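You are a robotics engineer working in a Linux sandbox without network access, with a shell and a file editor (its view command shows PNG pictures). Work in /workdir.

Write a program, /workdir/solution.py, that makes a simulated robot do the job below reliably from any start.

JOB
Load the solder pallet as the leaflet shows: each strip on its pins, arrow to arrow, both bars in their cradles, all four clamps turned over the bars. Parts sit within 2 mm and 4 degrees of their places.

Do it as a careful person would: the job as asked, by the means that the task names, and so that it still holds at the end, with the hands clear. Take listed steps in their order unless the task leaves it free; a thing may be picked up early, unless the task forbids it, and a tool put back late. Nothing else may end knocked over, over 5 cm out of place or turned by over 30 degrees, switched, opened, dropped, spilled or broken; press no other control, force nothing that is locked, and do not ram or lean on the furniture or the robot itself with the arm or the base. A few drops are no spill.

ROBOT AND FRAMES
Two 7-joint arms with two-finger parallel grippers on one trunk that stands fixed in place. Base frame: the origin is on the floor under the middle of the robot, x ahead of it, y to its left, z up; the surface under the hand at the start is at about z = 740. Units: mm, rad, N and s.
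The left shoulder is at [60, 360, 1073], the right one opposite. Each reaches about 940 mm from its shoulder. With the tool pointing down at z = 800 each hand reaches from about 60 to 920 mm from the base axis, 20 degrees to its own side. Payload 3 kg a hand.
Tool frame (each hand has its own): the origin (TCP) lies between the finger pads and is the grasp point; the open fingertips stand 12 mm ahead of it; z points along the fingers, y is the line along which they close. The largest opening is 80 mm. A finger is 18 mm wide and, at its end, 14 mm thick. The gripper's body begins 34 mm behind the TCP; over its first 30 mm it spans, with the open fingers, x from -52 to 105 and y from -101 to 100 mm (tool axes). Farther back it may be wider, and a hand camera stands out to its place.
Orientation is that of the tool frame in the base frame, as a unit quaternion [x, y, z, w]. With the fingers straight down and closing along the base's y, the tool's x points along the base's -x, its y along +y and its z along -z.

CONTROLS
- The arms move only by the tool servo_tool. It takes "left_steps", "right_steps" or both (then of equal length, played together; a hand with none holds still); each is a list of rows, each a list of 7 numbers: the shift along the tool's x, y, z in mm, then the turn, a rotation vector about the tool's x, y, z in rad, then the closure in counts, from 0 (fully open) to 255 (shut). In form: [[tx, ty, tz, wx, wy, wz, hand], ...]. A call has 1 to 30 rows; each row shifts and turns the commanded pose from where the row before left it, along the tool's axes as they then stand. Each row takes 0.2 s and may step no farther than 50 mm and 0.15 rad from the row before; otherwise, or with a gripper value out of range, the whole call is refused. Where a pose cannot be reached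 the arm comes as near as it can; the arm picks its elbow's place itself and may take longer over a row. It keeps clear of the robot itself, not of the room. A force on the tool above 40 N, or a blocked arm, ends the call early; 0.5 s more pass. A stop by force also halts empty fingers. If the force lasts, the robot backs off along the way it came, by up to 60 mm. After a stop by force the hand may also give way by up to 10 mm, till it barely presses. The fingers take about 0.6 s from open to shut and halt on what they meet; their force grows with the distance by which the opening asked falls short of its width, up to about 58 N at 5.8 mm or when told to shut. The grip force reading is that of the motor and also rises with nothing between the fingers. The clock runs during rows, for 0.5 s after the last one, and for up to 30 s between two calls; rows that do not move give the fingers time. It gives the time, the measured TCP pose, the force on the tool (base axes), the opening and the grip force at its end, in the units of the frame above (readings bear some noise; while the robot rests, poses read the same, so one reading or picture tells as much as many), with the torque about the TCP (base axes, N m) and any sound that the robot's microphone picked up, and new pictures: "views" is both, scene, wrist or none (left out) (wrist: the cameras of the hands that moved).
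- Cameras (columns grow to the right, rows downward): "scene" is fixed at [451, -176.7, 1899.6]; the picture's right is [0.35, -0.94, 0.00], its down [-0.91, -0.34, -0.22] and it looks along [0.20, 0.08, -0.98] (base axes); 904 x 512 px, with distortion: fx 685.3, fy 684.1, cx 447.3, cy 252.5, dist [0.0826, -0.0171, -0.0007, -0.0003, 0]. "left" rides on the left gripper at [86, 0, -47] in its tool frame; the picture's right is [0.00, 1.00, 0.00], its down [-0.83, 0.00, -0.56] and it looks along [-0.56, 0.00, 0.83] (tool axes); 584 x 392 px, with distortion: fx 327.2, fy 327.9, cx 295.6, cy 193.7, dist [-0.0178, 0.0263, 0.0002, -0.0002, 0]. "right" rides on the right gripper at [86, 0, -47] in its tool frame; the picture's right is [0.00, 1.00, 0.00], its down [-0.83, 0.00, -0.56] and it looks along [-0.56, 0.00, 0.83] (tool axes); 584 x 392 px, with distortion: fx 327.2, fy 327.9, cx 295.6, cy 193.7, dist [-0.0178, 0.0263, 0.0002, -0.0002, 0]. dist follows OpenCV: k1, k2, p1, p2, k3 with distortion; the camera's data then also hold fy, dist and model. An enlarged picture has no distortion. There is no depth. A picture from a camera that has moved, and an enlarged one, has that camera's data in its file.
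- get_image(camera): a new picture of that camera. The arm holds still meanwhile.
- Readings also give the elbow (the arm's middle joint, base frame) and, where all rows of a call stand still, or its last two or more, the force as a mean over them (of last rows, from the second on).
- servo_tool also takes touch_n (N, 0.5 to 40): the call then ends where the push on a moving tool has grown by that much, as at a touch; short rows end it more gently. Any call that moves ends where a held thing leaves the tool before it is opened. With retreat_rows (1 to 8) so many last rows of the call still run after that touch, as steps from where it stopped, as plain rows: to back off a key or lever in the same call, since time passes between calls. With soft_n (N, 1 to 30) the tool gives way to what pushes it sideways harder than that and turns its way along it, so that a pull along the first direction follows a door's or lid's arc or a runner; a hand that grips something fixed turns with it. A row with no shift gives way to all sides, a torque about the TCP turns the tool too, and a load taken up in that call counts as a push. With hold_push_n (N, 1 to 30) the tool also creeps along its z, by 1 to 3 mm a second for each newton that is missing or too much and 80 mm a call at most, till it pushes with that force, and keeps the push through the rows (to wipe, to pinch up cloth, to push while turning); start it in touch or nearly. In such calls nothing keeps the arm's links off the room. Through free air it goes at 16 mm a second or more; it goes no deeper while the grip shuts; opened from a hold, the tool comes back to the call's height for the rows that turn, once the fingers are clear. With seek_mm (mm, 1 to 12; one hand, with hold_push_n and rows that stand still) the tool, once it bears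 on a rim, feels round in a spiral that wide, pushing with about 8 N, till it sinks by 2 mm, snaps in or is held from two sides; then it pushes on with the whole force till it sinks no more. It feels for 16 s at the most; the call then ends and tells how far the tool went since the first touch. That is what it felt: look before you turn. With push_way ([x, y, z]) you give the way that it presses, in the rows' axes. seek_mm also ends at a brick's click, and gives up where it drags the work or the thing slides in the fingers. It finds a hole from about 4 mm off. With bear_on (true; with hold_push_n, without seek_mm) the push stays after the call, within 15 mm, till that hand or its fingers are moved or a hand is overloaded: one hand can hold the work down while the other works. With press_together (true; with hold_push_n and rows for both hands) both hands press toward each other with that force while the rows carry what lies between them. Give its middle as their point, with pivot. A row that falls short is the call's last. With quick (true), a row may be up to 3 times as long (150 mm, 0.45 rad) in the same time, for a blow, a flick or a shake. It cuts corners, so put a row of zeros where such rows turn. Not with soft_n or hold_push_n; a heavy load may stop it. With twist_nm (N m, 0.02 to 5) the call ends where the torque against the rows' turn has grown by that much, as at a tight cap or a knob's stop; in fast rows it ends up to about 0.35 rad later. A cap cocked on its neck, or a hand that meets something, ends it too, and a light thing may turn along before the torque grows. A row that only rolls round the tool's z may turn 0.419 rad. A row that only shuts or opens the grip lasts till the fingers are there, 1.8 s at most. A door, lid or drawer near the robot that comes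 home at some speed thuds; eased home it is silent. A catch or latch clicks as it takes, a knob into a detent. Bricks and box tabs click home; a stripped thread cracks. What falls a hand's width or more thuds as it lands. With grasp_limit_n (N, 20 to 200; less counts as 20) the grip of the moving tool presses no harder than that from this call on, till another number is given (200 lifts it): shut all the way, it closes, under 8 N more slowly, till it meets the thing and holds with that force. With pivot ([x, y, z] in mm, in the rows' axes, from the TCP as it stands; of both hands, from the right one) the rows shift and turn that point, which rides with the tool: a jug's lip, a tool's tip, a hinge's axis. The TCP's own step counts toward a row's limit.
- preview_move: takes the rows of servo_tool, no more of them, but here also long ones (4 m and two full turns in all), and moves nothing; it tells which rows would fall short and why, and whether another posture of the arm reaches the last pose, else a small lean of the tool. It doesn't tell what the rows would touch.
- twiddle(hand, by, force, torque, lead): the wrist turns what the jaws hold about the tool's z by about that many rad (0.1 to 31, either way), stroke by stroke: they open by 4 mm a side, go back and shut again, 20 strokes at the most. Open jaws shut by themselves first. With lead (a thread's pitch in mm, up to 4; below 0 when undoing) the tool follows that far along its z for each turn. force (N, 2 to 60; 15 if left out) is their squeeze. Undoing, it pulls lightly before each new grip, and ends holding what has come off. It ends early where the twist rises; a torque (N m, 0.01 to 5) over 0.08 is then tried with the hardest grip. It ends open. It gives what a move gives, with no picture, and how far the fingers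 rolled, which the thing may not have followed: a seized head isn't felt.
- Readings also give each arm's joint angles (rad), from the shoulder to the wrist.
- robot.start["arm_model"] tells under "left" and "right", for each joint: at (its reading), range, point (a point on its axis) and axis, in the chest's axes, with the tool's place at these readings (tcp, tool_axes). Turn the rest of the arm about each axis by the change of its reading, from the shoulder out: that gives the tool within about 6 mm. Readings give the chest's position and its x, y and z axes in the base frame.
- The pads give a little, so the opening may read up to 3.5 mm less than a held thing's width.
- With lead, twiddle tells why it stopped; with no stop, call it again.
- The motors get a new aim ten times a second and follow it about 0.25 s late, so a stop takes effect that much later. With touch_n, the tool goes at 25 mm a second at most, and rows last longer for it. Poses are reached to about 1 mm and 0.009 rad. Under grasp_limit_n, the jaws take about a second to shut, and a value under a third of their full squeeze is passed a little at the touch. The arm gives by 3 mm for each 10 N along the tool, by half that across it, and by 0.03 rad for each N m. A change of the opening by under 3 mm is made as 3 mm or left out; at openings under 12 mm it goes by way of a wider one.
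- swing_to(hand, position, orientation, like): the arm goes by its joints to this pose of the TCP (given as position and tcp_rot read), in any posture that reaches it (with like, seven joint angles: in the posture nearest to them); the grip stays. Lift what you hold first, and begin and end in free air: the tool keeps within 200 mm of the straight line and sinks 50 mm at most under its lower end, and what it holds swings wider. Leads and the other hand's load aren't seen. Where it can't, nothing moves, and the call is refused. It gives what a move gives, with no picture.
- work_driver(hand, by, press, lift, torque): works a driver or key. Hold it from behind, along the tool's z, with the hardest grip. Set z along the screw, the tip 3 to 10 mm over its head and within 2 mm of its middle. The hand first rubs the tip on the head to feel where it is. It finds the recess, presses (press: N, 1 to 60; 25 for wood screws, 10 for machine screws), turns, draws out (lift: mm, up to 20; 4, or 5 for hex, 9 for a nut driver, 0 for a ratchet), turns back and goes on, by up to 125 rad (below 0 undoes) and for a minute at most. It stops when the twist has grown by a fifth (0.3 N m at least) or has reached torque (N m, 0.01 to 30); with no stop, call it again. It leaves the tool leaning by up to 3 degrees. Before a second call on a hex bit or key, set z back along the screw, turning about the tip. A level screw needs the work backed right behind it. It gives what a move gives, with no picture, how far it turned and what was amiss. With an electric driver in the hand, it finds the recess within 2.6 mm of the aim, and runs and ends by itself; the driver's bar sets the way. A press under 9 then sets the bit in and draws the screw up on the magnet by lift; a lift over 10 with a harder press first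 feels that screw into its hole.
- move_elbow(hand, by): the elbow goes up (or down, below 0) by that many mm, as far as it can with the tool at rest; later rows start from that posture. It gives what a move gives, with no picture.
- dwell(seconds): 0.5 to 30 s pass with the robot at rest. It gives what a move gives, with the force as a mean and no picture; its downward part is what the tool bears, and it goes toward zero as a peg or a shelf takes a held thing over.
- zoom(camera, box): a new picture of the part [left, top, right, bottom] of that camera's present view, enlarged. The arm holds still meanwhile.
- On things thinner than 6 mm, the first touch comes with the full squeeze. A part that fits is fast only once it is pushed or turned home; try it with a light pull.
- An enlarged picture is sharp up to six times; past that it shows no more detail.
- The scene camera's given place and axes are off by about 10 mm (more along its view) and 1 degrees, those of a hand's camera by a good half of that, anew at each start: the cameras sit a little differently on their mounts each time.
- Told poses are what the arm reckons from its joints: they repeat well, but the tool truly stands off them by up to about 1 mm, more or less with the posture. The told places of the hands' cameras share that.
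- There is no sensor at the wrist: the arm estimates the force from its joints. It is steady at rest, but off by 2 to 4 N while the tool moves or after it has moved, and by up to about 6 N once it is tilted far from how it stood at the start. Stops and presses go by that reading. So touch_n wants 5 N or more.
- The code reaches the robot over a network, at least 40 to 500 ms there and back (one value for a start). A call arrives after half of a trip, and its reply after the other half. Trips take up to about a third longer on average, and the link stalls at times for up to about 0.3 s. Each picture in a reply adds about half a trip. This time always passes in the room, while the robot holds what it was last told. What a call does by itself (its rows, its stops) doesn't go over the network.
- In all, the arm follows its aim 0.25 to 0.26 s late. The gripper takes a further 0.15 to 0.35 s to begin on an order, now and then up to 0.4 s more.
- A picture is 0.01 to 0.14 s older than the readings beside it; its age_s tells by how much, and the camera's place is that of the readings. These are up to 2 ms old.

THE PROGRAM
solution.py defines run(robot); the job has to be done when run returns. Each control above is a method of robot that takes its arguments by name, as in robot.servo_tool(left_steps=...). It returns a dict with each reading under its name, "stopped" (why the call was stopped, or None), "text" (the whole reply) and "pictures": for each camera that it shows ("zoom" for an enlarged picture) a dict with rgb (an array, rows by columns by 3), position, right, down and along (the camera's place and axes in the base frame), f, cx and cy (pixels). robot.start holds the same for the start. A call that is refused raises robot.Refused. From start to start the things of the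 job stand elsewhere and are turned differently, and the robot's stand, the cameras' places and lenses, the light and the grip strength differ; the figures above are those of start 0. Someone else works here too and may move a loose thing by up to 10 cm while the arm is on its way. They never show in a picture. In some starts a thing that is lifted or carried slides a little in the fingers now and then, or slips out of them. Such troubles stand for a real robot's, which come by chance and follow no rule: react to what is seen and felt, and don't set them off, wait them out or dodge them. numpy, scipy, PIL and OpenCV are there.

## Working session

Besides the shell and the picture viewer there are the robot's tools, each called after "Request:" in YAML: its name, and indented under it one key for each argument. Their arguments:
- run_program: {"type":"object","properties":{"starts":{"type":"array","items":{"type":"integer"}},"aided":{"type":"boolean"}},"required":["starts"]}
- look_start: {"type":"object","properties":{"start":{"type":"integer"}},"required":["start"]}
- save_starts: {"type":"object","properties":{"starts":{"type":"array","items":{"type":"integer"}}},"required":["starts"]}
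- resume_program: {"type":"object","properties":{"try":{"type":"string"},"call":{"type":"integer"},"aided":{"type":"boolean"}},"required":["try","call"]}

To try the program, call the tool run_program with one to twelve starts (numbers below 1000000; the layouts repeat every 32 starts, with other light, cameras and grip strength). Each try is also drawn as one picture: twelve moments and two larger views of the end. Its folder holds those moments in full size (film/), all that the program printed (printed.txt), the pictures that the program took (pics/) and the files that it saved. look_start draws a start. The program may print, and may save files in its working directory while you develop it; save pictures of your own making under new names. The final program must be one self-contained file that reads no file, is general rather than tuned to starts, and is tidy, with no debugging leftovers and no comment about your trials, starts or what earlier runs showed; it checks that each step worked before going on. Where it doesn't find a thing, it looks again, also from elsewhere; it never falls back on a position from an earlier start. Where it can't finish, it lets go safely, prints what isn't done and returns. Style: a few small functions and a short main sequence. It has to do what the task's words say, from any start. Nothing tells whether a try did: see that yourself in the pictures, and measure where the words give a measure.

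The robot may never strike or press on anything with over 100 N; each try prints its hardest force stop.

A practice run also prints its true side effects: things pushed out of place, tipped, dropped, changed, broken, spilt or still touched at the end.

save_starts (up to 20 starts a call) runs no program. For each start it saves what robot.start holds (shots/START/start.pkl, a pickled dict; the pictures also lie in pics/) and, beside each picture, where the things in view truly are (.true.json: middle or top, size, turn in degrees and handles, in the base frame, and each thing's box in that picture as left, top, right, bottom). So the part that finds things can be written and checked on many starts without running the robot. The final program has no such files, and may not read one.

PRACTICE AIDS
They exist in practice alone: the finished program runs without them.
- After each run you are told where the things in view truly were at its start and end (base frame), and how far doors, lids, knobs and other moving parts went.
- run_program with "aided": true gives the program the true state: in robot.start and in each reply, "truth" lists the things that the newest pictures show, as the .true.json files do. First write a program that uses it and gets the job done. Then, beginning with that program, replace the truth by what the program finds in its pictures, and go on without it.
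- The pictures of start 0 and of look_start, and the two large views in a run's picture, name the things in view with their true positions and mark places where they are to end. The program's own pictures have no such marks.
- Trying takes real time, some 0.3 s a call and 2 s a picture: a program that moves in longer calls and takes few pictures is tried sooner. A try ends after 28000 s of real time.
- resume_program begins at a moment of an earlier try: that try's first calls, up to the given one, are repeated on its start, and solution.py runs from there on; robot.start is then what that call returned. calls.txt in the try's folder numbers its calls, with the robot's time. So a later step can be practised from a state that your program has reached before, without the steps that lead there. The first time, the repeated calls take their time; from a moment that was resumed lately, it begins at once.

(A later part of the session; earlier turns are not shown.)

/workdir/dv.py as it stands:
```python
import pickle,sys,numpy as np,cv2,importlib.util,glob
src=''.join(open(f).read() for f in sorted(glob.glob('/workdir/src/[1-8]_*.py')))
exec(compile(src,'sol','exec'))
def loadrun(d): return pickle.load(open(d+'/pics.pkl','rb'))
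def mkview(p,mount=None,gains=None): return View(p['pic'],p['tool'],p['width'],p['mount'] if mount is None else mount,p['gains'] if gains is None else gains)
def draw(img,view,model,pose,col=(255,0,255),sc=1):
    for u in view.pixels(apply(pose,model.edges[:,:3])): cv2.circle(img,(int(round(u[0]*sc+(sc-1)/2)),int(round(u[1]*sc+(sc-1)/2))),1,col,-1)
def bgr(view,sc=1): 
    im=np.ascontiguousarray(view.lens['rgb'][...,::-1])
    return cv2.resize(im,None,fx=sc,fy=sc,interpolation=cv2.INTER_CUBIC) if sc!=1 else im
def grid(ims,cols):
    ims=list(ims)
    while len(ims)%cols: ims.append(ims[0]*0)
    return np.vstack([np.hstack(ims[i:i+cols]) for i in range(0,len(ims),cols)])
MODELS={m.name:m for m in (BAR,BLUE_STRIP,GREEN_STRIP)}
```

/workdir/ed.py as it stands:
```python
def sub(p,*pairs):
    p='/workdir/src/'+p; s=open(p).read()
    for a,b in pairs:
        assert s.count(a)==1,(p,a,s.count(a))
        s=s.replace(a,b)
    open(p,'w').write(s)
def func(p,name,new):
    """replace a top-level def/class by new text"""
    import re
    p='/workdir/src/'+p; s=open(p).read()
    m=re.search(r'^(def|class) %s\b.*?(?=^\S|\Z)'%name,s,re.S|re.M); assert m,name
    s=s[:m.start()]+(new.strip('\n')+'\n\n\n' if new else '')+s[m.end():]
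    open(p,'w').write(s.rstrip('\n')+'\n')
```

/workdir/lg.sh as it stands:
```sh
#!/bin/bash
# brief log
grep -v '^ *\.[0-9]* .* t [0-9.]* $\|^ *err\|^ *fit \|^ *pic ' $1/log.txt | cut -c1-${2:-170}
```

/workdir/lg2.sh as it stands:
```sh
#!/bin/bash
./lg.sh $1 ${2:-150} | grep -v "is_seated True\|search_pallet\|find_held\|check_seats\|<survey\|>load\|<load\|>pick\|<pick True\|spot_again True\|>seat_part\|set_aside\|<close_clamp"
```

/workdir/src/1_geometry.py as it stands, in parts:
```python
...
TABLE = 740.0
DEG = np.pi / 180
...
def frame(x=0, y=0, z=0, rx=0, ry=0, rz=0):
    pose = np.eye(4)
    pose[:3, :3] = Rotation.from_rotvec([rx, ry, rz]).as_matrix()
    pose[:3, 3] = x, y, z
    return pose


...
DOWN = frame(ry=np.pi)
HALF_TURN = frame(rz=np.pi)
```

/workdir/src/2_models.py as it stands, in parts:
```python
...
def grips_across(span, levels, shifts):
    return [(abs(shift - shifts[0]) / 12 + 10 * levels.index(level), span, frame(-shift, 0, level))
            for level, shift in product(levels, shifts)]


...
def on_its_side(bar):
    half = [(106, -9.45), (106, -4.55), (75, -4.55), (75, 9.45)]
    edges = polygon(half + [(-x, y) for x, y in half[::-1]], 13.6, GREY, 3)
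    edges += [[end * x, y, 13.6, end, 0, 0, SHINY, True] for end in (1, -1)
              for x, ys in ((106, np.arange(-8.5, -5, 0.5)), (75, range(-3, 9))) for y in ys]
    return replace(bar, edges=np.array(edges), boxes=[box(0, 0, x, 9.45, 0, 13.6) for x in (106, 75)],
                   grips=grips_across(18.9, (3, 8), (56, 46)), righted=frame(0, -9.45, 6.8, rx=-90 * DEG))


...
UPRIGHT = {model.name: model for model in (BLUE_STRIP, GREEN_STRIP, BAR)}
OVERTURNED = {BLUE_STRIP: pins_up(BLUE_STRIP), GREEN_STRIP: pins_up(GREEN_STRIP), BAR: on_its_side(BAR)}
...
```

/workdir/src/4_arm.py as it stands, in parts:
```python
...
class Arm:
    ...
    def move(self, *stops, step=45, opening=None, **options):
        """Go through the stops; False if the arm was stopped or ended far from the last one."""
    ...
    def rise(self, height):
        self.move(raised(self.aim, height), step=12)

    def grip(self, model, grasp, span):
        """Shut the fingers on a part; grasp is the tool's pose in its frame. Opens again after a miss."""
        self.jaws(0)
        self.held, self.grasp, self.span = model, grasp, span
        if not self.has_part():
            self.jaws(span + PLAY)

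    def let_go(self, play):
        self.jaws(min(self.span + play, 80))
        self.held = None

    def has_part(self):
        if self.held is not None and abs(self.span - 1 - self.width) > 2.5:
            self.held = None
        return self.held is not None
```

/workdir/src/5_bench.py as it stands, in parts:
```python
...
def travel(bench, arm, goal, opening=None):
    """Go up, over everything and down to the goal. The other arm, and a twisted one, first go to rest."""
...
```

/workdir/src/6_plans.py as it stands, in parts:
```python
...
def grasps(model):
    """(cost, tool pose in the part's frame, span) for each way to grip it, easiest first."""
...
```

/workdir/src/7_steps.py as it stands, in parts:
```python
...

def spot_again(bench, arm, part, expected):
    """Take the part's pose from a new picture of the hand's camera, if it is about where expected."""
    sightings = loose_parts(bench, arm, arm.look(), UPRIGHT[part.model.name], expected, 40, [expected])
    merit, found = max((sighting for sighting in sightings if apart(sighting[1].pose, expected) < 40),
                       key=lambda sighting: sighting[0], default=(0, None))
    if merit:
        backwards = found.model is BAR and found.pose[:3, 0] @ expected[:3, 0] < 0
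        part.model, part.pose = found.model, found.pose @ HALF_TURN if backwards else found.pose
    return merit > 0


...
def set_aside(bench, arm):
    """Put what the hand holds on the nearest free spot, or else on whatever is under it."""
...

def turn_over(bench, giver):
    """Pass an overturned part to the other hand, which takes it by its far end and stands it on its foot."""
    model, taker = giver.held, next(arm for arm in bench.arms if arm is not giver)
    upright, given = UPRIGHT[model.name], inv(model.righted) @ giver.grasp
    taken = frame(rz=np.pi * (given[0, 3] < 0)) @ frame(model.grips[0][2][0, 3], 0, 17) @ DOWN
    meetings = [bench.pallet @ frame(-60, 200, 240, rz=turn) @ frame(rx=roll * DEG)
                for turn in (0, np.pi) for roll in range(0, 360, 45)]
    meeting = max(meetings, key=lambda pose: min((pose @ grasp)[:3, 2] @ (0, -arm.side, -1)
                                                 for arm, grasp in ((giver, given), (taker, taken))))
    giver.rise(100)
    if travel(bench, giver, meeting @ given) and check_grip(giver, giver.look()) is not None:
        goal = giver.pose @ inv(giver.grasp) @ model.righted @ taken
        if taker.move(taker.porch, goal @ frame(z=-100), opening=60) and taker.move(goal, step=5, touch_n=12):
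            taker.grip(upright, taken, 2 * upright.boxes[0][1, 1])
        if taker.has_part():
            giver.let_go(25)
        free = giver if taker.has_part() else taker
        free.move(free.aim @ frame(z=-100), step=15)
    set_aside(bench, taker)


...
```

```bash
cd /workdir && python3 - <<'E'
from ed import *
sub('2_models.py',('grips_across(18.9, (3, 8), (56, 46))','grips_across(18.9, (3, 8), (60, 50))'))
func('7_steps.py','turn_over','''
def handover(giver):
    """The giver's pose, and the other hand's grasp from the overturned part's top, at its far end."""
    model = giver.held
    given = inv(model.righted) @ giver.grasp
    taken = frame(np.sign(given[0, 3]) * model.grips[0][2][0, 3], 0, 17, rz=np.pi * (given[0, 0] > 0)) @ DOWN
    if not model.is_bar:
        return frame(*MEETING, rx=-giver.side * 90 * DEG) @ DOWN, taken
    across = frame(rz=-giver.side * 90 * DEG) @ DOWN
    top_ahead = (across @ inv(given))[0, 2] > 0
    return frame(0, giver.side * 60) @ frame(*MEETING, ry=-90 * DEG * top_ahead) @ across, taken @ HALF_TURN


def turn_over(bench, giver):
    """Pass an overturned part to the other hand, which stands it on its foot."""
    model, taker = giver.held, next(arm for arm in bench.arms if arm is not giver)
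    upright, (meeting, taken) = UPRIGHT[model.name], handover(giver)
    giver.rise(100)
    if travel(bench, giver, meeting) and giver.has_part():
        goal = giver.pose @ inv(giver.grasp) @ model.righted @ taken
        if taker.move(taker.porch, goal @ frame(z=-100), opening=60) and taker.move(goal, step=5, touch_n=12):
            taker.grip(upright, taken, 2 * upright.boxes[0][1, 1])
        if taker.has_part():
            giver.let_go(25)
        free = giver if taker.has_part() else taker
        free.move(free.aim @ frame(z=-100), step=15)
    set_aside(bench, taker)
''')
sub('7_steps.py',('''def spot_again(''','''MEETING = (590, 0, TABLE + 240)


def spot_again('''))
E
./build.sh; python3 - <<'E'
from dv import *
class A: pass
for m in OVERTURNED.values():
  for side in (-1,1):
    for c,g,s in grasps(m)[:2]:
        a=A(); a.held=m; a.grasp=g; a.side=side
        M,t=handover(a); G=M@inv(g)@m.righted@t
        print(m.name[:3],side,'giver',M[:3,3].round(),'z',M[:3,2].round(),'x',M[:3,0].round(),'taker',G[:3,3].round(),'z',G[:3,2].round(),'x',G[:3,0].round())
E
```

```text
1488 solution.py
blu -1 giver [590.   0. 980.] z [ 0.  1. -0.] x [-1.  0. -0.] taker [638.  15. 980.] z [ 0. -1.  0.] x [-1. -0.  0.]
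blu -1 giver [590.   0. 980.] z [ 0.  1. -0.] x [-1.  0. -0.] taker [638.  15. 980.] z [ 0. -1.  0.] x [-1. -0. -0.]
blu 1 giver [590.   0. 980.] z [ 0. -1. -0.] x [-1. -0. -0.] taker [638. -15. 980.] z [0. 1. 0.] x [-1.  0.  0.]
blu 1 giver [590.   0. 980.] z [ 0. -1. -0.] x [-1. -0. -0.] taker [638. -15. 980.] z [0. 1. 0.] x [-1.  0.  0.]
gre -1 giver [590.   0. 980.] z [ 0.  1. -0.] x [-1.  0. -0.] taker [638.  15. 980.] z [ 0. -1.  0.] x [-1. -0.  0.]
gre -1 giver [590.   0. 980.] z [ 0.  1. -0.] x [-1.  0. -0.] taker [638.  15. 980.] z [ 0. -1.  0.] x [-1. -0. -0.]
gre 1 giver [590.   0. 980.] z [ 0. -1. -0.] x [-1. -0. -0.] taker [638. -15. 980.] z [0. 1. 0.] x [-1.  0.  0.]
gre 1 giver [590.   0. 980.] z [ 0. -1. -0.] x [-1. -0. -0.] taker [638. -15. 980.] z [0. 1. 0.] x [-1.  0.  0.]
bar -1 giver [590. -60. 980.] z [ 0.  0. -1.] x [-0. -1. -0.] taker [582.  60. 972.] z [ 1. -0. -0.] x [ 0.  1. -0.]
bar -1 giver [590. -60. 980.] z [ 1.  0. -0.] x [ 0. -1. -0.] taker [598.  60. 988.] z [ 0.  0. -1.] x [0. 1. 0.]
bar 1 giver [590.  60. 980.] z [ 1. -0. -0.] x [ 0.  1. -0.] taker [598. -60. 988.] z [ 0. -0. -1.] x [ 0. -1.  0.]
bar 1 giver [590.  60. 980.] z [ 0. -0. -1.] x [-0.  1. -0.] taker [582. -60. 972.] z [ 1.  0. -0.] x [ 0. -1.  0.]
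```

Request:
run_program:
  starts: [128]

```text
start 128: the program ran to its end; ended at 1467 s after 547 calls; force stops 0; side effects: none; picture: runs/024_start128/film.png
truly, at the start (base frame, mm): green socket strip middle [684.0, 104.0, 748.0], turned -136.0 degrees; green socket strip middle [801.0, -393.0, 748.0], turned 52.0 degrees; green socket strip middle [540.0, 86.0, 748.0], turned -175.0 degrees; blue socket strip middle [666.0, -326.0, 748.0], turned 5.0 degrees; blue socket strip middle [830.0, 77.0, 748.0], turned 123.0 degrees; blue socket strip middle [553.0, -353.0, 748.0], turned -163.0 degrees; hold-down bar middle [659.0, 230.0, 749.0], turned 33.0 degrees; hold-down bar middle [837.0, -525.0, 749.0], turned 170.0 degrees; front right turn clamp middle [658.0, -239.0, 774.0], turned to 0.0 degrees (shut 0.0, open 90.0); front left turn clamp middle [658.0, -1.0, 774.0], turned to 0.0 degrees (shut 0.0, open 90.0); black solder pallet middle [715.0, -120.0, 752.0], turned -90.0 degrees; back right turn clamp middle [778.0, -239.0, 774.0], turned to 0.0 degrees (shut 0.0, open 90.0)
truly, at the end (base frame, mm): green socket strip middle [686.0, 92.0, 756.0], turned -131.0 degrees; green socket strip middle [655.0, -62.0, 751.0], turned -90.0 degrees; green socket strip middle [581.0, 188.0, 756.0], turned -86.0 degrees; blue socket strip middle [775.0, -178.0, 751.0], turned -90.0 degrees; blue socket strip middle [775.0, -120.0, 751.0], turned -90.0 degrees; blue socket strip middle [775.0, -62.0, 751.0], turned -90.0 degrees; hold-down bar middle [659.0, 239.0, 749.0], turned 27.0 degrees; hold-down bar middle [837.0, -525.0, 749.0], turned 170.0 degrees; front right turn clamp middle [658.0, -239.0, 774.0],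 turned to 0.0 degrees (shut 0.0, open 90.0)
truly, parts that move: front right turn clamp turns from 0 (shut) to 90 (open) degrees: 0 at the start, 0 to 0 on the way, 0 at the end; front left turn clamp turns from 0 (shut) to 90 (open) degrees: 0 at the start, 0 to 0 on the way, 0 at the end; back right turn clamp turns from 0 (shut) to 90 (open) degrees: 0 at the start, 0 to 0 on the way, 0 at the end; back left turn clamp turns from 0 (shut) to 90 (open) degrees: 0 at the start, 0 to 0 on the way, 0 at the end
Stopped: a green strip could not be put in its place
Not done: a green strip is not in its place; a green strip is not in its place; a bar is not in its place; a bar is not in its place; a clamp is not turned over its bar; a clamp is not turned over its bar; a clamp is not turned over its bar; a clamp is not turned over its bar
```

```bash
cd /workdir && r=runs/024_start128; ./lg2.sh $r 150 | grep -v "track_pallet\|is_seated\|sweep\|slide\|noted" | sed -n 8,48p;  grep -v "fit blue\|^ *err" $r/log.txt | awk '/>turn_over/{f=1} /<turn_over/{f=0} f' | grep "^ *\.\|find_held" | cut -c1-175 | sed -n 1,14p; python3 - <<'E'
from dv import *
R=loadrun('runs/024_start128')
print([i for i,p in enumerate(R['pics']) if 'inspect' in p['tag']])
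E
```

```text
  <plan Carry(right blue strip[665.3 -326.0 739.4 h95.2 t0.0] [0.0 0.0 22.6 h0.0 t0.0] w22 c0.0 None) 0.0s
  TOSS 0
  >survey 
        .62 r [555.8 -168.1 1061.2 h26.4 t9.1] w 80.00 F [-1.9, 1.7, -0.3] j [-0.4, 0.1, 0.8, 2.0, 0.0, 1.2, -0.1] t 172.20  heard: thud, thud
  <plan Carry(right blue strip[624.2 118.1 739.4 h134.1 t0.0] [0.0 0.0 22.6 h0.0 t0.0] w22 c0.0 None) 0.0s
  <pick False 3.1s
  <plan Carry(right blue strip[551.4 -353.7 739.4 h-72.4 t0.0] [0.0 0.0 22.6 h0.0 t0.0] w22 c0.0 None) 0.0s
  <seat_part True 1.0s
  <plan Carry(left blue strip[826.4 74.1 739.4 h32.4 t0.0] [-12.0 0.0 24.0 h0.0 t10.0] w22 c5.0 [540.0 -30.0 739.4 h-90.0 t0.0]) 0.1s
  <pick False 0.2s
  <plan Carry(left blue strip[830.0 76.7 739.4 h-147.3 t0.0] [0.0 0.0 25.0 h0.0 t20.0] w22 c4.0 [540.0 -30.0 739.4 h-90.0 t0.0]) 0.1s
  >put_down  left [540.0 -30.0 739.4 h-90.0 t0.0]
  <put_down True 0.3s
  <plan Carry(right blue strip[540.0 -30.0 739.4 h-90.0 t0.0] [0.0 0.0 22.6 h180.0 t0.0] w22 c0.0 None) 0.0s
  <seat_part True 1.2s
  <plan Drag(left blue stripOVER[624.3 118.7 740.3 h-45.6 t9.8] [628.6 115.7 760.9 h156.9 t15.0] [-46.0 19.6 0.0 h0.0 t0.0]) 0.1s
  >drag  Drag(left blue stripOVER[624.3 118.7 740.3 h-45.6 t9.8] [628.6 115.7 760.9 h156.9 t15.0] [-46.0 19.6 0.0 h0.0 t0.0])
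  <drag None 6.0s
  <plan Drag(left blue stripOVER[572.8 133.2 741.5 h-49.1 t10.1] [578.8 131.6 762.1 h156.2 t15.0] [-22.0 44.9 0.0 h0.0 t0.0]) 0.1s
  >drag  Drag(left blue stripOVER[572.8 133.2 741.5 h-49.1 t10.1] [578.8 131.6 762.1 h156.2 t15.0] [-22.0 44.9 0.0 h0.0 t0.0])
  <drag None 3.6s
  <plan Carry(right blue stripOVER[549.5 175.3 739.4 h-52.2 t0.0] [-24.0 0.0 14.0 h0.0 t0.0] w34 c0.0 None) 0.0s
  >turn_over  right
      >put_down  left [540.0 -30.0 739.4 h-90.0 t0.0]
      <put_down True 0.5s
  <turn_over None 0.6s
  >survey 
  <plan Carry(right blue strip[541.3 -31.3 739.4 h-90.2 t0.0] [0.0 0.0 22.6 h180.0 t0.0] w22 c0.0 None) 0.0s
  <seat_part True 1.2s
  <plan Carry(left green strip[540.9 86.8 739.4 h-85.3 t0.0] [0.0 0.0 22.6 h0.0 t0.0] w22 c0.0 None) 0.0s
  TOSS 3
  >survey 
        .272 l [376.9 428.1 1051.0 h0.3 t0.4] w 69.40 F [-1.1, -0.6, 1.5] j [-0.8, -0.8, 0.5, 2.7, 0.4, 1.2, -0.6] t 743.00  heard: thud
  <plan Carry(right green strip[802.7 -394.2 739.4 h141.8 t0.0] [0.0 0.0 22.6 h0.0 t0.0] w22 c0.0 None) 0.0s
  <seat_part True 1.1s
  <plan None 0.0s
  >survey 
  <plan None 0.0s
  >survey 
  <plan None 0.0s
  >survey 
    .163 r [534.1 194.7 878.0 h-52.3 t0.1] w 32.60 F [-1.0, 0.5, -1.0] j [0.6, 0.8, 0.4, 1.4, -0.3, 1.0, 1.9] t 440.90 
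    .164 r [589.4 0.1 980.3 h0.0 t89.8] w 32.60 F [1.4, 4.6, -0.6] j [-0.9, 1.7, 1.4, 2.2, -0.1, 0.3, -0.1] t 445.60 
    .165 l [638.6 117.1 980.6 h179.8 t89.8] w 60.20 F [-2.3, -1.7, -1.5] j [0.2, 0.5, -0.1, 2.0, 1.7, 1.6, -0.9] t 450.50 
    .166 l [638.5 16.5 980.8 h-180.0 t89.9] w 60.20 F [-0.9, -1.0, -0.8] j [0.3, 0.6, -0.1, 1.9, 1.8, 1.4, -0.9] t 455.60 
    .167 l [638.6 16.7 980.6 h0.0 t90.0] w 32.60 F [-0.6, -0.9, -1.0] j [0.3, 0.6, -0.1, 1.9, 1.8, 1.4, -0.9] t 457.20 
    .168 r [589.4 0.6 980.2 h0.1 t89.8] w 58.60 F [-0.6, 4.7, 0.4] j [-0.9, 1.7, 1.4, 2.2, -0.1, 0.3, -0.1] t 458.50 
    .169 r [589.1 -99.8 980.4 h0.1 t89.8] w 58.60 F [-0.5, 3.9, 0.1] j [-1.1, 1.5, 1.4, 2.3, 0.3, 0.5, -0.4] t 461.00 
        .170 r [378.4 -429.1 1049.4 h0.2 t0.1] w 58.60 F [-0.7, -0.6, -1.2] j [-2.5, 1.0, 2.3, 2.7, -0.7, 1.3, 0.4] t 466.50 
        .171 r [380.4 -430.1 1050.1 h-0.0 t0.3] w 58.60 F [0.4, 1.0, 0.1] j [-0.1, -0.7, -0.1, 2.8, -0.1, 1.1, -0.1] t 472.50 
        .172 l [540.6 -52.9 781.3 h-89.6 t0.2] w 32.60 F [-0.2, 0.5, 1.9] j [1.1, 0.8, -0.4, 1.8, 0.5, 0.6, -1.1] t 477.80 
        <find_held [540.0 -29.0 763.6 h-89.5 t0.5] 0.4s
        .174 l [541.2 -54.7 757.3 h-90.2 t0.4] w 32.60 F [-0.1, -0.6, 5.7] j [1.1, 0.8, -0.4, 1.8, 0.5, 0.6, -1.2] t 482.70 
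        .175 l [541.0 -53.9 755.6 h-90.2 t0.4] w 38.70 F [-0.4, 0.9, 1.2] j [1.1, 0.8, -0.4, 1.8, 0.5, 0.6, -1.2] t 484.50 
        .176 l [540.5 -54.2 805.8 h-90.2 t0.4] w 38.70 F [-0.3, -0.6, 0.8] j [1.1, 0.7, -0.4, 1.9, 0.4, 0.7, -1.1] t 486.60 
[53, 54, 55, 68, 69, 70, 83, 84, 85, 98, 99, 100, 112, 113, 114, 127, 128, 129, 137, 138, 139, 152, 153, 154, 162, 163, 164, 177, 178]
```

```bash
cd /workdir && ls && wc -l src/* && cat src/1_geometry.py src/2_models.py
```

```text
ba_dev.py
base_dev.py
build.sh
cal0.pkl
dv.py
ed.py
lg.sh
lg2.sh
meas2_dev.py
meas_dev.py
mont.py
o1.txt
o2.txt
pics
runs
shots
showp.py
sm.py
solution.py
src
src_v18
start0
t1.py
t10.py
t11.py
t12.py
t13.py
t14.py
t15.py
t16.py
t17.py
t18.py
t19.py
t2.py
t20.py
t21.py
t22.py
t23.py
t24.py
t25.py
t26.py
t27.py
t28.py
t29.py
t3.py
t4.py
t5.py
t6.py
t7.py
t8.py
t9.py
t_plan.py
test_det.py
util_dev.py
   61 src/1_geometry.py
  149 src/2_models.py
  311 src/3_vision.py
  138 src/4_arm.py
  298 src/5_bench.py
  122 src/6_plans.py
  265 src/7_steps.py
   32 src/8_main.py
  112 src/9_dev.py
 1488 total
"""Load the solder pallet: blue strips, green strips, the two bars, then the four clamps.

Poses are 4 x 4 matrices in the base frame (mm). A thing's own frame has its origin under its
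middle, level with its foot, and x along its length, towards its arrow where it has one.
"""
from collections import Counter
from contextlib import suppress
from dataclasses import dataclass, replace
from functools import cache
from itertools import chain, islice, product

import cv2
import numpy as np
from numpy.linalg import inv, norm
from scipy.optimize import least_squares
from scipy.spatial.transform import Rotation

TABLE = 740.0
DEG = np.pi / 180


# ---------------------------------------------------------------- frames

def frame(x=0, y=0, z=0, rx=0, ry=0, rz=0):
    pose = np.eye(4)
    pose[:3, :3] = Rotation.from_rotvec([rx, ry, rz]).as_matrix()
    pose[:3, 3] = x, y, z
    return pose


def unframe(pose):
    return np.r_[pose[:3, 3], Rotation.from_matrix(pose[:3, :3]).as_rotvec()]


def apply(pose, points):
    return np.asarray(points, float) @ pose[:3, :3].T + pose[:3, 3]


def heading(pose):
    return np.arctan2(pose[1, 0], pose[0, 0])


def wrap(angle):
    return (angle + np.pi) % (2 * np.pi) - np.pi


def apart(one, other):
    return norm((one - other)[:2, 3])


def raised(pose, height):
    return frame(z=height) @ pose


def level_pose(pose, z):
    return frame(pose[0, 3], pose[1, 3], z, rz=heading(pose))


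DOWN = frame(ry=np.pi)
HALF_TURN = frame(rz=np.pi)


# ---------------------------------------------------------------- the things of the job

DARK, WHITE, YELLOW, BLUE, GREEN, GREY, SHINY = range(7)


@dataclass(eq=False)
class Model:
    """Edge rows: point, normal away from the shade, depth of the wall below, shade, fine or not.

    Grips: cost, the span between the fingers, the frame of their tips; the usual grip is the first.
    An overturned part has a model of its own, in whose frame the upright model lies at righted.
    """
    name: str
    shade: int
    edges: np.ndarray
    boxes: list
    grips: list = ()
    bevel: float = 0
    cutouts: list = ()
    righted: np.ndarray = None

    @property
    def is_bar(self):
        return self.name == "bar"


@dataclass(eq=False)
class Part:
    model: Model
    pose: np.ndarray

    def covers(self, pose):
        return (abs(apply(inv(self.pose), pose[:3, 3])[:2]) < self.model.boxes[0][1, :2] + 8).all()


def box(x, y, half_x, half_y, low, high):
    return np.array([[x - half_x, y - half_y, low], [x + half_x, y + half_y, high]], float)


def corners(block):
    return np.array(list(product(*block.T)))


def underside(block, pitch):
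    xs, ys = (np.linspace(low, high, int((high - low) / pitch) + 2) for low, high in block.T[:2])
    return np.array(list(product(xs, ys, block[:1, 2])))


def footprint(model, margin):
    return underside(box(0, 0, *(model.boxes[0][1, :2] + margin), 0, 0), 10)


def polygon(points, z, shade, step, wall=0, fine=False, hollow=False):
    points, rows = np.array(points, float), []
    for start, end in zip(points, np.roll(points, -1, 0)):
        length = norm(end - start)
        normal = np.array([end[1] - start[1], start[0] - end[0]]) / length * (-1 if hollow else 1)
        count = max(1, round(length / step))
        rows += [[*(start + (end - start) * (i + 0.5) / count), z, *normal, wall, shade, fine]
                 for i in range(count)]
    return rows


def rim(block, shade, step, **kind):
    (x0, y0, _), (x1, y1, z) = block
    return polygon([(x0, y0), (x1, y0), (x1, y1), (x0, y1)], z, shade, step, **kind)


def ring(x, y, z, radius, shade, count, hollow=False):
    ways = [np.array([np.cos(a), np.sin(a)]) for a in np.arange(count) * 2 * np.pi / count]
    return [[*(way * radius + (x, y)), z, *(-way if hollow else way), 0, shade, True] for way in ways]


def grips_across(span, levels, shifts):
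    return [(abs(shift - shifts[0]) / 12 + 10 * levels.index(level), span, frame(-shift, 0, level))
            for level, shift in product(levels, shifts)]


ROWS, COLUMNS = (60, -60), (58, 0, -58)
PLATE, CRADLE_FLOOR = 12.0, 19.0
HOLES = ((-42, 0), (42, -9))
BOARD, SOCKETS = box(0, 0, 46, 17, 9.2, 10.5), box(0, 0, 35.5, 10.8, 10.5, 16)
BAR_FOOT, BAR_RIB = box(0, 0, 106, 6.8, 0, 4.9), box(0, 0, 75, 6.8, 4.9, 18.9)
WING = box(0, 0, 13.5, 3.2, 28, 45.5)
CLAMPS = [(x, side) for side in (-1, 1) for x in ROWS]
CLAMP_Y = 119


def pallet_model():
    plate = box(0, 0, 121.8, 137.7, 0, PLATE)
    edges, windows = rim(plate, DARK, 12, wall=PLATE), []
    for x, y in product(ROWS, COLUMNS):
        windows.append(box(x, y, 38.1, 27.1, 0, PLATE))
        edges += rim(windows[-1], DARK, 18, wall=PLATE, hollow=True)
        edges += polygon([(x + 47.7, y + 0.7), (x + 53.5, y + 6), (x + 47.7, y + 11.3)],
                         PLATE, WHITE, 3, fine=True)
        for dx, dy in HOLES:
            edges += ring(x + dx, y + dy, PLATE, 3.5, YELLOW, 12)
    wings = [box(x, side * CLAMP_Y, 14, 14, PLATE, WING[1, 2]) for x, side in CLAMPS]
    tongues = [box(x + 10, side * CLAMP_Y, 17, 6, PLATE, WING[0, 2]) for x, side in CLAMPS]
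    cradles = [box(x, side * 99, 12, 11, PLATE, 24) for x, side in CLAMPS]
    return Model("pallet", DARK, np.array(edges), [plate] + wings + tongues + cradles, cutouts=windows)


def strip_model(name, shade):
    edges = rim(BOARD, shade, 3, wall=1.3)
    for x, y in product((np.arange(10) - 4.5) * 7.3, (7.2, -7.2)):
        edges += rim(box(x, y, 1.6, 2.25, 12, 16), WHITE, 3.5, fine=True, hollow=True)
    grips = grips_across(21.6, (10.6, 13.2), (0, -12, 12, -24, 24)) + [(8, 71, frame(z=10.6, rz=90 * DEG))]
    return Model(name, shade, np.array(edges), [BOARD, SOCKETS], grips)


def bar_model():
    edges = rim(BAR_RIB, GREY, 3) + [e for e in rim(BAR_FOOT, GREY, 3) if abs(e[0]) > 78]
    edges += [[end * block[1, 0], y, z, end, 0, 0, SHINY, True]
              for block in (BAR_FOOT, BAR_RIB) for z in block[:, 2] for end in (1, -1) for y in range(-5, 6)]
    grips = grips_across(13.6, (6, 13.2), (36, 46, 56))
    return Model("bar", GREY, np.array(edges), [BAR_FOOT, BAR_RIB], grips, bevel=0.45)


def pins_up(strip):
    board = box(0, 0, 46, 17, 5.5, 6.8)
    edges = rim(board, strip.shade, 3, wall=1.3)
    for x, y in HOLES:
        edges += ring(x, -y, 6.8, 1.6, strip.shade, 20, hollow=True)
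    return replace(strip, edges=np.array(edges), boxes=[board], grips=grips_across(34, (2, 4), (24, 12)),
                   righted=frame(z=16, rx=np.pi))


def on_its_side(bar):
    half = [(106, -9.45), (106, -4.55), (75, -4.55), (75, 9.45)]
    edges = polygon(half + [(-x, y) for x, y in half[::-1]], 13.6, GREY, 3)
    edges += [[end * x, y, 13.6, end, 0, 0, SHINY, True] for end in (1, -1)
              for x, ys in ((106, np.arange(-8.5, -5, 0.5)), (75, range(-3, 9))) for y in ys]
    return replace(bar, edges=np.array(edges), boxes=[box(0, 0, x, 9.45, 0, 13.6) for x in (106, 75)],
                   grips=grips_across(18.9, (3, 8), (60, 50)), righted=frame(0, -9.45, 6.8, rx=-90 * DEG))


PALLET, BAR = pallet_model(), bar_model()
PINS = [box(x + dx, y + dy, 1.5, 1.5, PLATE, 17.5) for x, y, (dx, dy) in product(ROWS, COLUMNS, HOLES)]
BLUE_STRIP, GREEN_STRIP = strip_model("blue strip", BLUE), strip_model("green strip", GREEN)
UPRIGHT = {model.name: model for model in (BLUE_STRIP, GREEN_STRIP, BAR)}
OVERTURNED = {BLUE_STRIP: pins_up(BLUE_STRIP), GREEN_STRIP: pins_up(GREEN_STRIP), BAR: on_its_side(BAR)}

# Where each part belongs, in the pallet's frame and in the leaflet's order.
STRIP_SEATS = [Part(model, frame(x, y, PLATE - BOARD[0, 2]))
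               for model, x in zip((BLUE_STRIP, GREEN_STRIP), ROWS) for y in COLUMNS]
SEATS = STRIP_SEATS + [Part(BAR, frame(x, 0, CRADLE_FLOOR, rz=90 * DEG)) for x in ROWS]
```

```bash
cd /workdir && cat src/3_vision.py
```

```text
# ---------------------------------------------------------------- seeing

class View:
    """A hand camera's picture, with the camera's corrected pose and white balance."""

    def __init__(self, picture, tool, width, mount, gains):
        self.lens, self.tool = picture, tool
        self.told = np.eye(4)
        self.told[:3] = np.c_[picture["right"], picture["down"], picture["along"], picture["position"]]
        self.pose = self.told @ frame(*mount)
        self.rgb = cv2.GaussianBlur(picture["rgb"].astype(np.float32), (0, 0), 0.7) * np.float32(gains)
        red, green, blue = cv2.split(self.rgb)
        self.shades = [-(red + green) / 2, self.rgb.min(2), (red + green) / 2 - blue, blue - red, green - red,
                       self.rgb.min(2) - 1.5 * np.ptp(self.rgb, 2), blue]
        self.open = np.pad(np.ones_like(red[2:-2, 2:-2]), 2)
        for side, block in product((1, -1), (box(0, 7.5, 11, 8.5, -9, 13), box(0, 16, 12, 17, -36, -5))):
            finger = self.pixels(apply(tool, (corners(block) + [0, width / 2, 0]) * [1, side, 1]))
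            cv2.fillConvexPoly(self.open, cv2.convexHull(np.int32(finger)), 0)

    def pixels(self, points, pose=None):
        local = apply(inv(self.pose if pose is None else pose), points)
        depth = np.maximum(local[..., 2], 1)
        x, y = np.clip(local[..., 0] / depth, -2, 2), np.clip(local[..., 1] / depth, -2, 2)
        k1, k2, p1, p2 = self.lens["dist"][:4]
        r2 = x * x + y * y
        swell = 1 + k1 * r2 + k2 * r2 * r2
        x, y = (x * swell + 2 * p1 * x * y + p2 * (r2 + 2 * x * x),
                y * swell + 2 * p2 * x * y + p1 * (r2 + 2 * y * y))
        return np.stack([self.lens["f"] * x + self.lens["cx"], self.lens["fy"] * y + self.lens["cy"]], -1)

    def scale(self, points):
        """Pixels to the millimetre at these points."""
        return self.lens["f"] / norm(points - self.pose[:3, 3], axis=-1)

    def silhouette(self, pose, block):
        hull = cv2.convexHull(np.int32(16 * self.pixels(apply(pose, corners(block)))))
        return cv2.fillConvexPoly(np.zeros_like(self.open), hull, 1, shift=4) * self.open > 0

    def sees(self, points, blockers=()):
        """Which points are in the picture and hidden by neither a finger nor a (pose, box)."""
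        seen = sample(self.open, self.pixels(points)[None])[0] > 0.99
        for pose, block in blockers:
            start = apply(inv(pose), points)
            ray = apply(inv(pose), self.pose[:3, 3]) - start
            hits = (block[:, None] + [[[0.2]], [[-0.2]]] - start) / np.where(abs(ray) < 1e-9, 1e-9, ray)
            seen &= np.maximum(hits.min(0).max(1), 0) > hits.max(0).min(1)
        return seen


def sample(image, pixels):
    pixels = np.float32(pixels)
    return cv2.remap(image, pixels[..., 0], pixels[..., 1], cv2.INTER_LINEAR)


def facing(view, pose, edges):
    return ((apply(inv(pose), view.pose[:3, 3]) - edges[:, :3])[:, :2] * edges[:, 3:5]).sum(1) > 0


def match_edges(view, model, pose, span, blockers=()):
    """For each model edge in sight: its row, the best edge pixel within span, its normal, its step."""
    edges = model.edges[(model.edges[:, 7] == 0) | (span <= 4)].copy()
    edges[:, 2] -= facing(view, pose, edges) * edges[:, 5]
    own = [(pose, block) for block in model.boxes[bool(model.cutouts):]]
    edges = edges[view.sees(apply(pose, edges[:, :3]), own + list(blockers))]
    if len(edges) < 8:
        return None
    outward = np.c_[edges[:, 3:5], np.zeros(len(edges))]
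    here, out, along = (view.pixels(apply(pose, edges[:, :3] + step))
                        for step in (0, outward, np.cross(outward, [0, 0, 1])))
    normal = (along - here)[:, ::-1] * [1, -1]
    normal *= (np.sign((normal * (out - here)).sum(1)) / norm(normal, axis=1))[:, None]
    offsets = np.arange(-span - 1.5, span + 1.6, 0.5)
    line = here[:, None] + offsets[:, None] * normal[:, None]
    profile = np.choose(edges[:, 6:7].astype(int), [sample(shade, line) for shade in view.shades])
    drop = (profile[:, :-4] - profile[:, 4:]) * (sample(view.open, line[:, :-4]) * sample(view.open, line[:, 4:]))
    drop = np.where(edges[:, 6:7] == SHINY, abs(drop), drop)
    offsets, rows = offsets[2:-2], np.arange(len(edges))
    best = (drop * (1 - 0.4 * (offsets / span) ** 2))[:, 1:-1].argmax(1) + 1
    before, peak, after = (drop[rows, best + i] for i in (-1, 0, 1))
    shift = np.clip((after - before) / np.maximum(4 * peak - 2 * before - 2 * after, 1e-3), -1, 1)
    return edges, here + (offsets[best] + shift / 2)[:, None] * normal, normal, peak


def misses(view, matches, pose, camera=None):
    edges, found, normal, step = matches
    return ((view.pixels(apply(pose, edges[:, :3]), camera) - found) * normal).sum(1) * (step > 5)


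FLAT = (1e3, 1e3, 1e-3, 1e-5, 1e-5, 10)
LEVEL = (1e3, 1e3, 0.5, 1e-3, 1e-3, 10)
LOOSE = (1e3, 1e3, 10, 0.05, 0.05, 10)
ASKEW = (1e3, 1e3, 10, 0.2, 0.2, 10)
SLID = (20, 1, 5, 1e-5, 1e-5, 1e-5)
SWUNG = (20, 1, 5, 0.005, 0.2, 0.02)


@dataclass
class Fit:
    """A fitted pose, the shares of the outline and of the fine marks in sight that agree with it,
    the summed contrast of the agreeing edges, and the matches of the agreeing marks."""
    pose: np.ndarray
    outline: float = 0
    detail: float = 0
    evidence: float = 0
    marks: tuple = ((),)

    @property
    def quality(self):
        return self.outline + self.detail


def align(view, model, pose, give=FLAT, spans=(8, 5, 3, 2), blockers=()):
    """Fit the model's edges to the picture. give is how freely each of the six axes may change."""
    start, change = pose, np.zeros(6)
    for span in spans:
        matches = match_edges(view, model, pose, span, blockers)
        if matches is None:
            return Fit(pose)
        fine = matches[0][:, 7] > 0

        def errors(change):
            miss = misses(view, matches, start @ frame(*change))
            damping = np.sqrt(np.hypot(1, miss / (0.2 * span)) + abs(miss) / span) * (2 - fine)
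            return np.r_[miss / damping, change / give]

        change = least_squares(errors, change, method="lm", x_scale=(1, 1, 1, 0.02, 0.02, 0.02), xtol=1e-4).x
        pose = start @ frame(*change)
    scale = view.scale(apply(pose, matches[0][:, :3]))
    tolerance = np.clip(0.4 * scale, 1.2, 1.8) + model.bevel * scale * ~fine
    agree = (abs(misses(view, matches, pose)) < tolerance) & (matches[3] > 5)
    shares = [agree[kind].sum() / max(kind.sum(), 20) for kind in (~fine, fine)]
    return Fit(pose, *shares, matches[3][agree].sum(), tuple(m[agree & fine] for m in matches))


def support(view, model, pose):
    """How well the picture's edges lie at the model's fine marks."""
    matches = match_edges(view, model, pose, 1.5)
    if matches is None:
        return 0
    return (np.clip(matches[3], 0, 25) * matches[0][:, 7] / np.hypot(1, misses(view, matches, pose))).sum()


def lengthwise(view, model, pose, reach):
    """The pose, shifted along the part to where its cross edges show best."""
    return max((pose @ frame(x) for x in np.arange(-reach, reach, 0.5)), key=lambda p: support(view, model, p))


def level_grid(xs, ys, z):
    return np.stack(np.broadcast_arrays(xs[:, None], ys, z), -1)


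def top_view(view, points):
    """The picture's colours at a level grid of points, and which of them it shows."""
    pixels, ray = view.pixels(points), view.pose[:3, 3] - points
    steep = norm(ray[..., :2], axis=2) < 1.7 * ray[..., 2]
    return sample(view.rgb, pixels), steep & (sample(view.open, pixels) > 0.99)


def table_like(rgb, table):
    tint = np.log((rgb + 3) / table)
    return (np.ptp(tint, axis=-1) < 0.15) & (tint[..., 1] > -1)


def table_colour(view, table):
    """The table's colour as bright as this picture shows it."""
    bare = view.rgb[table_like(view.rgb, table)]
    return np.median(bare, 0) if len(bare) > 5000 else table


def likeness(rgb, shade, table):
    """From 0 to 1, how much each pixel looks like a thing of this shade rather than the table."""
    red, green, blue = np.moveaxis(rgb + 3, -1, 0)
    light = (red + green) / (table[0] + table[1])
    if shade == DARK:
        return np.clip((0.75 - light) / 0.2, 0, 1)
    if shade == GREY:
        warmth = np.log((red + green) / (2 * blue)) / np.log((table[0] + table[1]) / (2 * table[2]))
        return np.clip((0.8 - abs(warmth)) / 0.35, 0, 1) * np.clip((light - 0.5) / 0.15, 0, 1)
    excess = blue - (red + green) / 2 if shade == BLUE else green - np.maximum(red, blue)
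    level = 0.16 if shade == BLUE else 0.06
    mask = np.float32(np.clip(excess / table.mean() / level - 0.5, 0, 1))
    return cv2.morphologyEx(mask, cv2.MORPH_CLOSE, cv2.getStructuringElement(cv2.MORPH_ELLIPSE, (7, 7)))


def candidates(view, model, table, middle, radius, count):
    """Rough poses on the table where the model's outline matches the colours of the top view."""
    block, pitch = model.boxes[0], 4 if model is PALLET else 2
    reach = pitch * int((norm(block[1, :2]) + 12) / pitch)
    z = TABLE + (12 if model is BAR else block[1, 2])
    steps = np.arange(-radius - reach, radius + reach + 0.1, pitch)
    points = level_grid(middle[0] + steps, middle[1] + steps, z)
    rgb, valid = top_view(view, points)
    look = np.float32((2 * likeness(rgb, model.shade, table) - 1) * valid)
    steps = np.arange(-reach, reach + 0.1, pitch)
    grid = level_grid(steps, steps, 0)
    angles, scores = np.arange(0, 180, 4 if model is BAR else 6) * DEG, []
    for angle in angles:
        local = apply(frame(rz=-angle), grid)[..., :2]

        def within(area, margin=0):
            return ((local > area[0, :2] - margin) & (local < area[1, :2] + margin)).all(-1)

        inside = within(block) & ~np.any([within(c) for c in model.cutouts], axis=0)
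        around = within(block, 12) & ~inside & (within(block) | ~within(block, 4))
        stencil = np.float32(inside / inside.sum() - around / around.sum()) / 2
        scores.append(cv2.matchTemplate(look, stencil, cv2.TM_CCORR))
    best, turn, edge = np.max(scores, 0), np.argmax(scores, 0), reach // pitch
    poses = []
    while len(poses) < count and best.max() > 0.3:
        row, column = np.unravel_index(best.argmax(), best.shape)
        poses.append(frame(*points[row + edge, column + edge, :2], TABLE, rz=angles[turn[row, column]]))
        taken = cv2.boxPoints(((float(column), float(row)), (3.2 * block[1, 1] / pitch + 6, 3 * block[1, 0] / pitch),
                               -angles[turn[row, column]] / DEG))
        cv2.fillConvexPoly(best, np.int32(taken), 0)
    return poses


def arrow_lead(view, model, pose):
    """Above 0 if a strip's white arrow is at the pose's +x end, below 0 if it is at the other."""
    patch = np.array([(x, y, BOARD[1, 2]) for x in (39.5, 40.5, 41.5) for y in (4.5, 6, 7.5)])
    votes = []
    for end, sign in ((pose, 1), (pose @ HALF_TURN, -1)):
        arrow, bare = apply(end, patch), apply(end, patch * [1, 0, 1] + [1.5, 13.5, 0])
        seen = view.sees(arrow, [(end, SOCKETS)]) & view.sees(bare, [(end, SOCKETS)])
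        if seen.sum() >= 3:
            white, plain = (sample(view.shades[WHITE], view.pixels(p[seen])[None]).mean() for p in (arrow, bare))
            votes.append(sign * ((white - plain) / (white + plain) - 0.06))
    return sum(votes)


def find_pallet(view, middle, radius, guesses=()):
    """The pallet's best fit anywhere near middle, with height and tilt left loose, or None."""
    table = np.percentile(view.rgb.reshape(-1, 3), 70, axis=0)
    fits = [align(view, PALLET, rough @ turn, LOOSE, (16, 10, 6, 3, 2))
            for rough in [*candidates(view, PALLET, table, middle, radius, 2), *guesses]
            for turn in (np.eye(4), HALF_TURN)]
    fits = [fit for fit in fits if fit.outline > 0.4 and fit.detail > 0.3 and len(fit.marks[0]) >= 25]
    return max(fits, key=lambda fit: fit.marks[3].sum(), default=None)


def lies_free(view, part, table):
    """Whether the table shows along both sides of the part, as it does not for a print on the leaflet."""
    edges, table = part.model.edges[part.model.edges[:, 7] == 0], table_colour(view, table)
    points = edges[:, :3] + np.c_[5 * edges[:, 3:5], -edges[:, 2] * facing(view, part.pose, edges)]
    points = apply(part.pose, points)
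    bare, seen = table_like(sample(view.rgb, view.pixels(points)[None])[0], table), view.sees(points)
    return all((bare & side).sum() > 0.6 * side.sum() + 2 for side in (seen & (edges[:, 4] == y) for y in (1, -1)))


def on_pallet(pallet, part):
    points = apply(inv(pallet) @ part.pose, footprint(part.model, -3))
    return (abs(points[:, :2]) < PALLET.boxes[0][1, :2]).all(1).any()


def fit_from(view, model, starts, give):
    """The best fit from any of these starts that leaves the part lying on something."""
    spans = (max(8 * view.scale(starts[0][:3, 3]), 6), 5, 3, 2)
    fits = [align(view, model, start, give, spans) for start in starts]
    fit = max((fit for fit in fits if fit.pose[2, 2] > 0.7 and -4 < fit.pose[2, 3] - TABLE < 50),
              key=lambda fit: fit.outline, default=Fit(starts[0]))
    if fit.outline < 0.3:
        return fit
    if model.is_bar:
        return align(view, model, lengthwise(view, model, fit.pose, 40), give, (3, 2))
    return align(view, model, fit.pose, give, spans) if fit.outline < 0.9 else fit


def fit_lying(view, part, pallet, close):
    """Fit a part that lies flat on the table or, if seen from close by, at any height and tilt."""
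    model, rough = part.model, level_pose(part.pose, pallet[2, 3])
    flat = Fit(rough) if on_pallet(pallet, part) else fit_from(view, model, [rough], FLAT)
    if flat.outline > 0.85 or not close:
        return flat
    ray = view.pose[:3, 3] - apply(rough, [0, 0, 10])
    pitch = 25 / model.boxes[0][1, 0] / 2
    starts = [frame(*ray / ray[2] * height) @ rough @ frame(0, 0, 0, *tilt)
              for height in (4, 16, 28)[:2 + model.is_bar]
              for tilt in ((0, 0), (0.35, 0), (-0.35, 0), (0, pitch), (0, -pitch))]
    return max(flat, fit_from(view, model, [part.pose, *starts], ASKEW), key=lambda fit: fit.quality)


def fit_part(view, model, rough, pallet):
    """(merit, part) for what lies about there; the merit is 0 if it cannot be told for such a part."""
    scale = view.scale(rough[:3, 3])
    close = scale > 1.2
    fit = fit_lying(view, Part(model, rough), pallet, close)
    if close and (fit.outline < 0.9 or fit.detail < 0.4):
        others = [Part(OVERTURNED[model], (fit.pose if fit.outline > 0.6 else rough) @ turn) for turn in (np.eye(4), HALF_TURN)]
        fit, model = max([(fit, model)] + [(fit_lying(view, other, pallet, close), other.model) for other in others],
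                         key=lambda option: option[0].quality)
    if fit.outline < 0.6 or close and fit.detail < 0.3:
        return 0, Part(model, rough)
    backwards = model in (BLUE_STRIP, GREEN_STRIP) and arrow_lead(view, model, fit.pose) < 0
    in_sight = view.sees(apply(fit.pose, model.edges[:, :3])).mean()
    return fit.quality * in_sight * scale, Part(model, fit.pose @ HALF_TURN if backwards else fit.pose)


def find_held(view, model, expected):
    """The pose of the part in the fingers, which may have slid or swung there, or None."""
    if model.is_bar:
        starts = [lengthwise(view, model, expected @ frame(z=-z), 8) for z in range(8)]
        fit = align(view, model, max(starts, key=lambda start: support(view, model, start)), SLID, (3, 2))
        slide = apply(inv(expected), fit.pose[:3, 3])
        return expected @ frame(*slide * (abs(slide) > (1.5, 0, 1.5))) if fit.quality > 0.9 else None
    starts = [view.tool @ frame(x=slide, ry=swing * DEG) @ inv(view.tool) @ expected
              for slide, swing in product((0, -6, 6), (0, -12, 12))]
    fits = [align(view, model, start, SWUNG, (20, 10, 4, 2)) for start in starts]
    fits += [align(view, model, expected @ frame(z=z), SWUNG, (4, 3, 2)) for z in (0, -2, -4)]
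    best = max(fits, key=lambda fit: fit.evidence)
    return best.pose if best.outline > 0.6 else None
```

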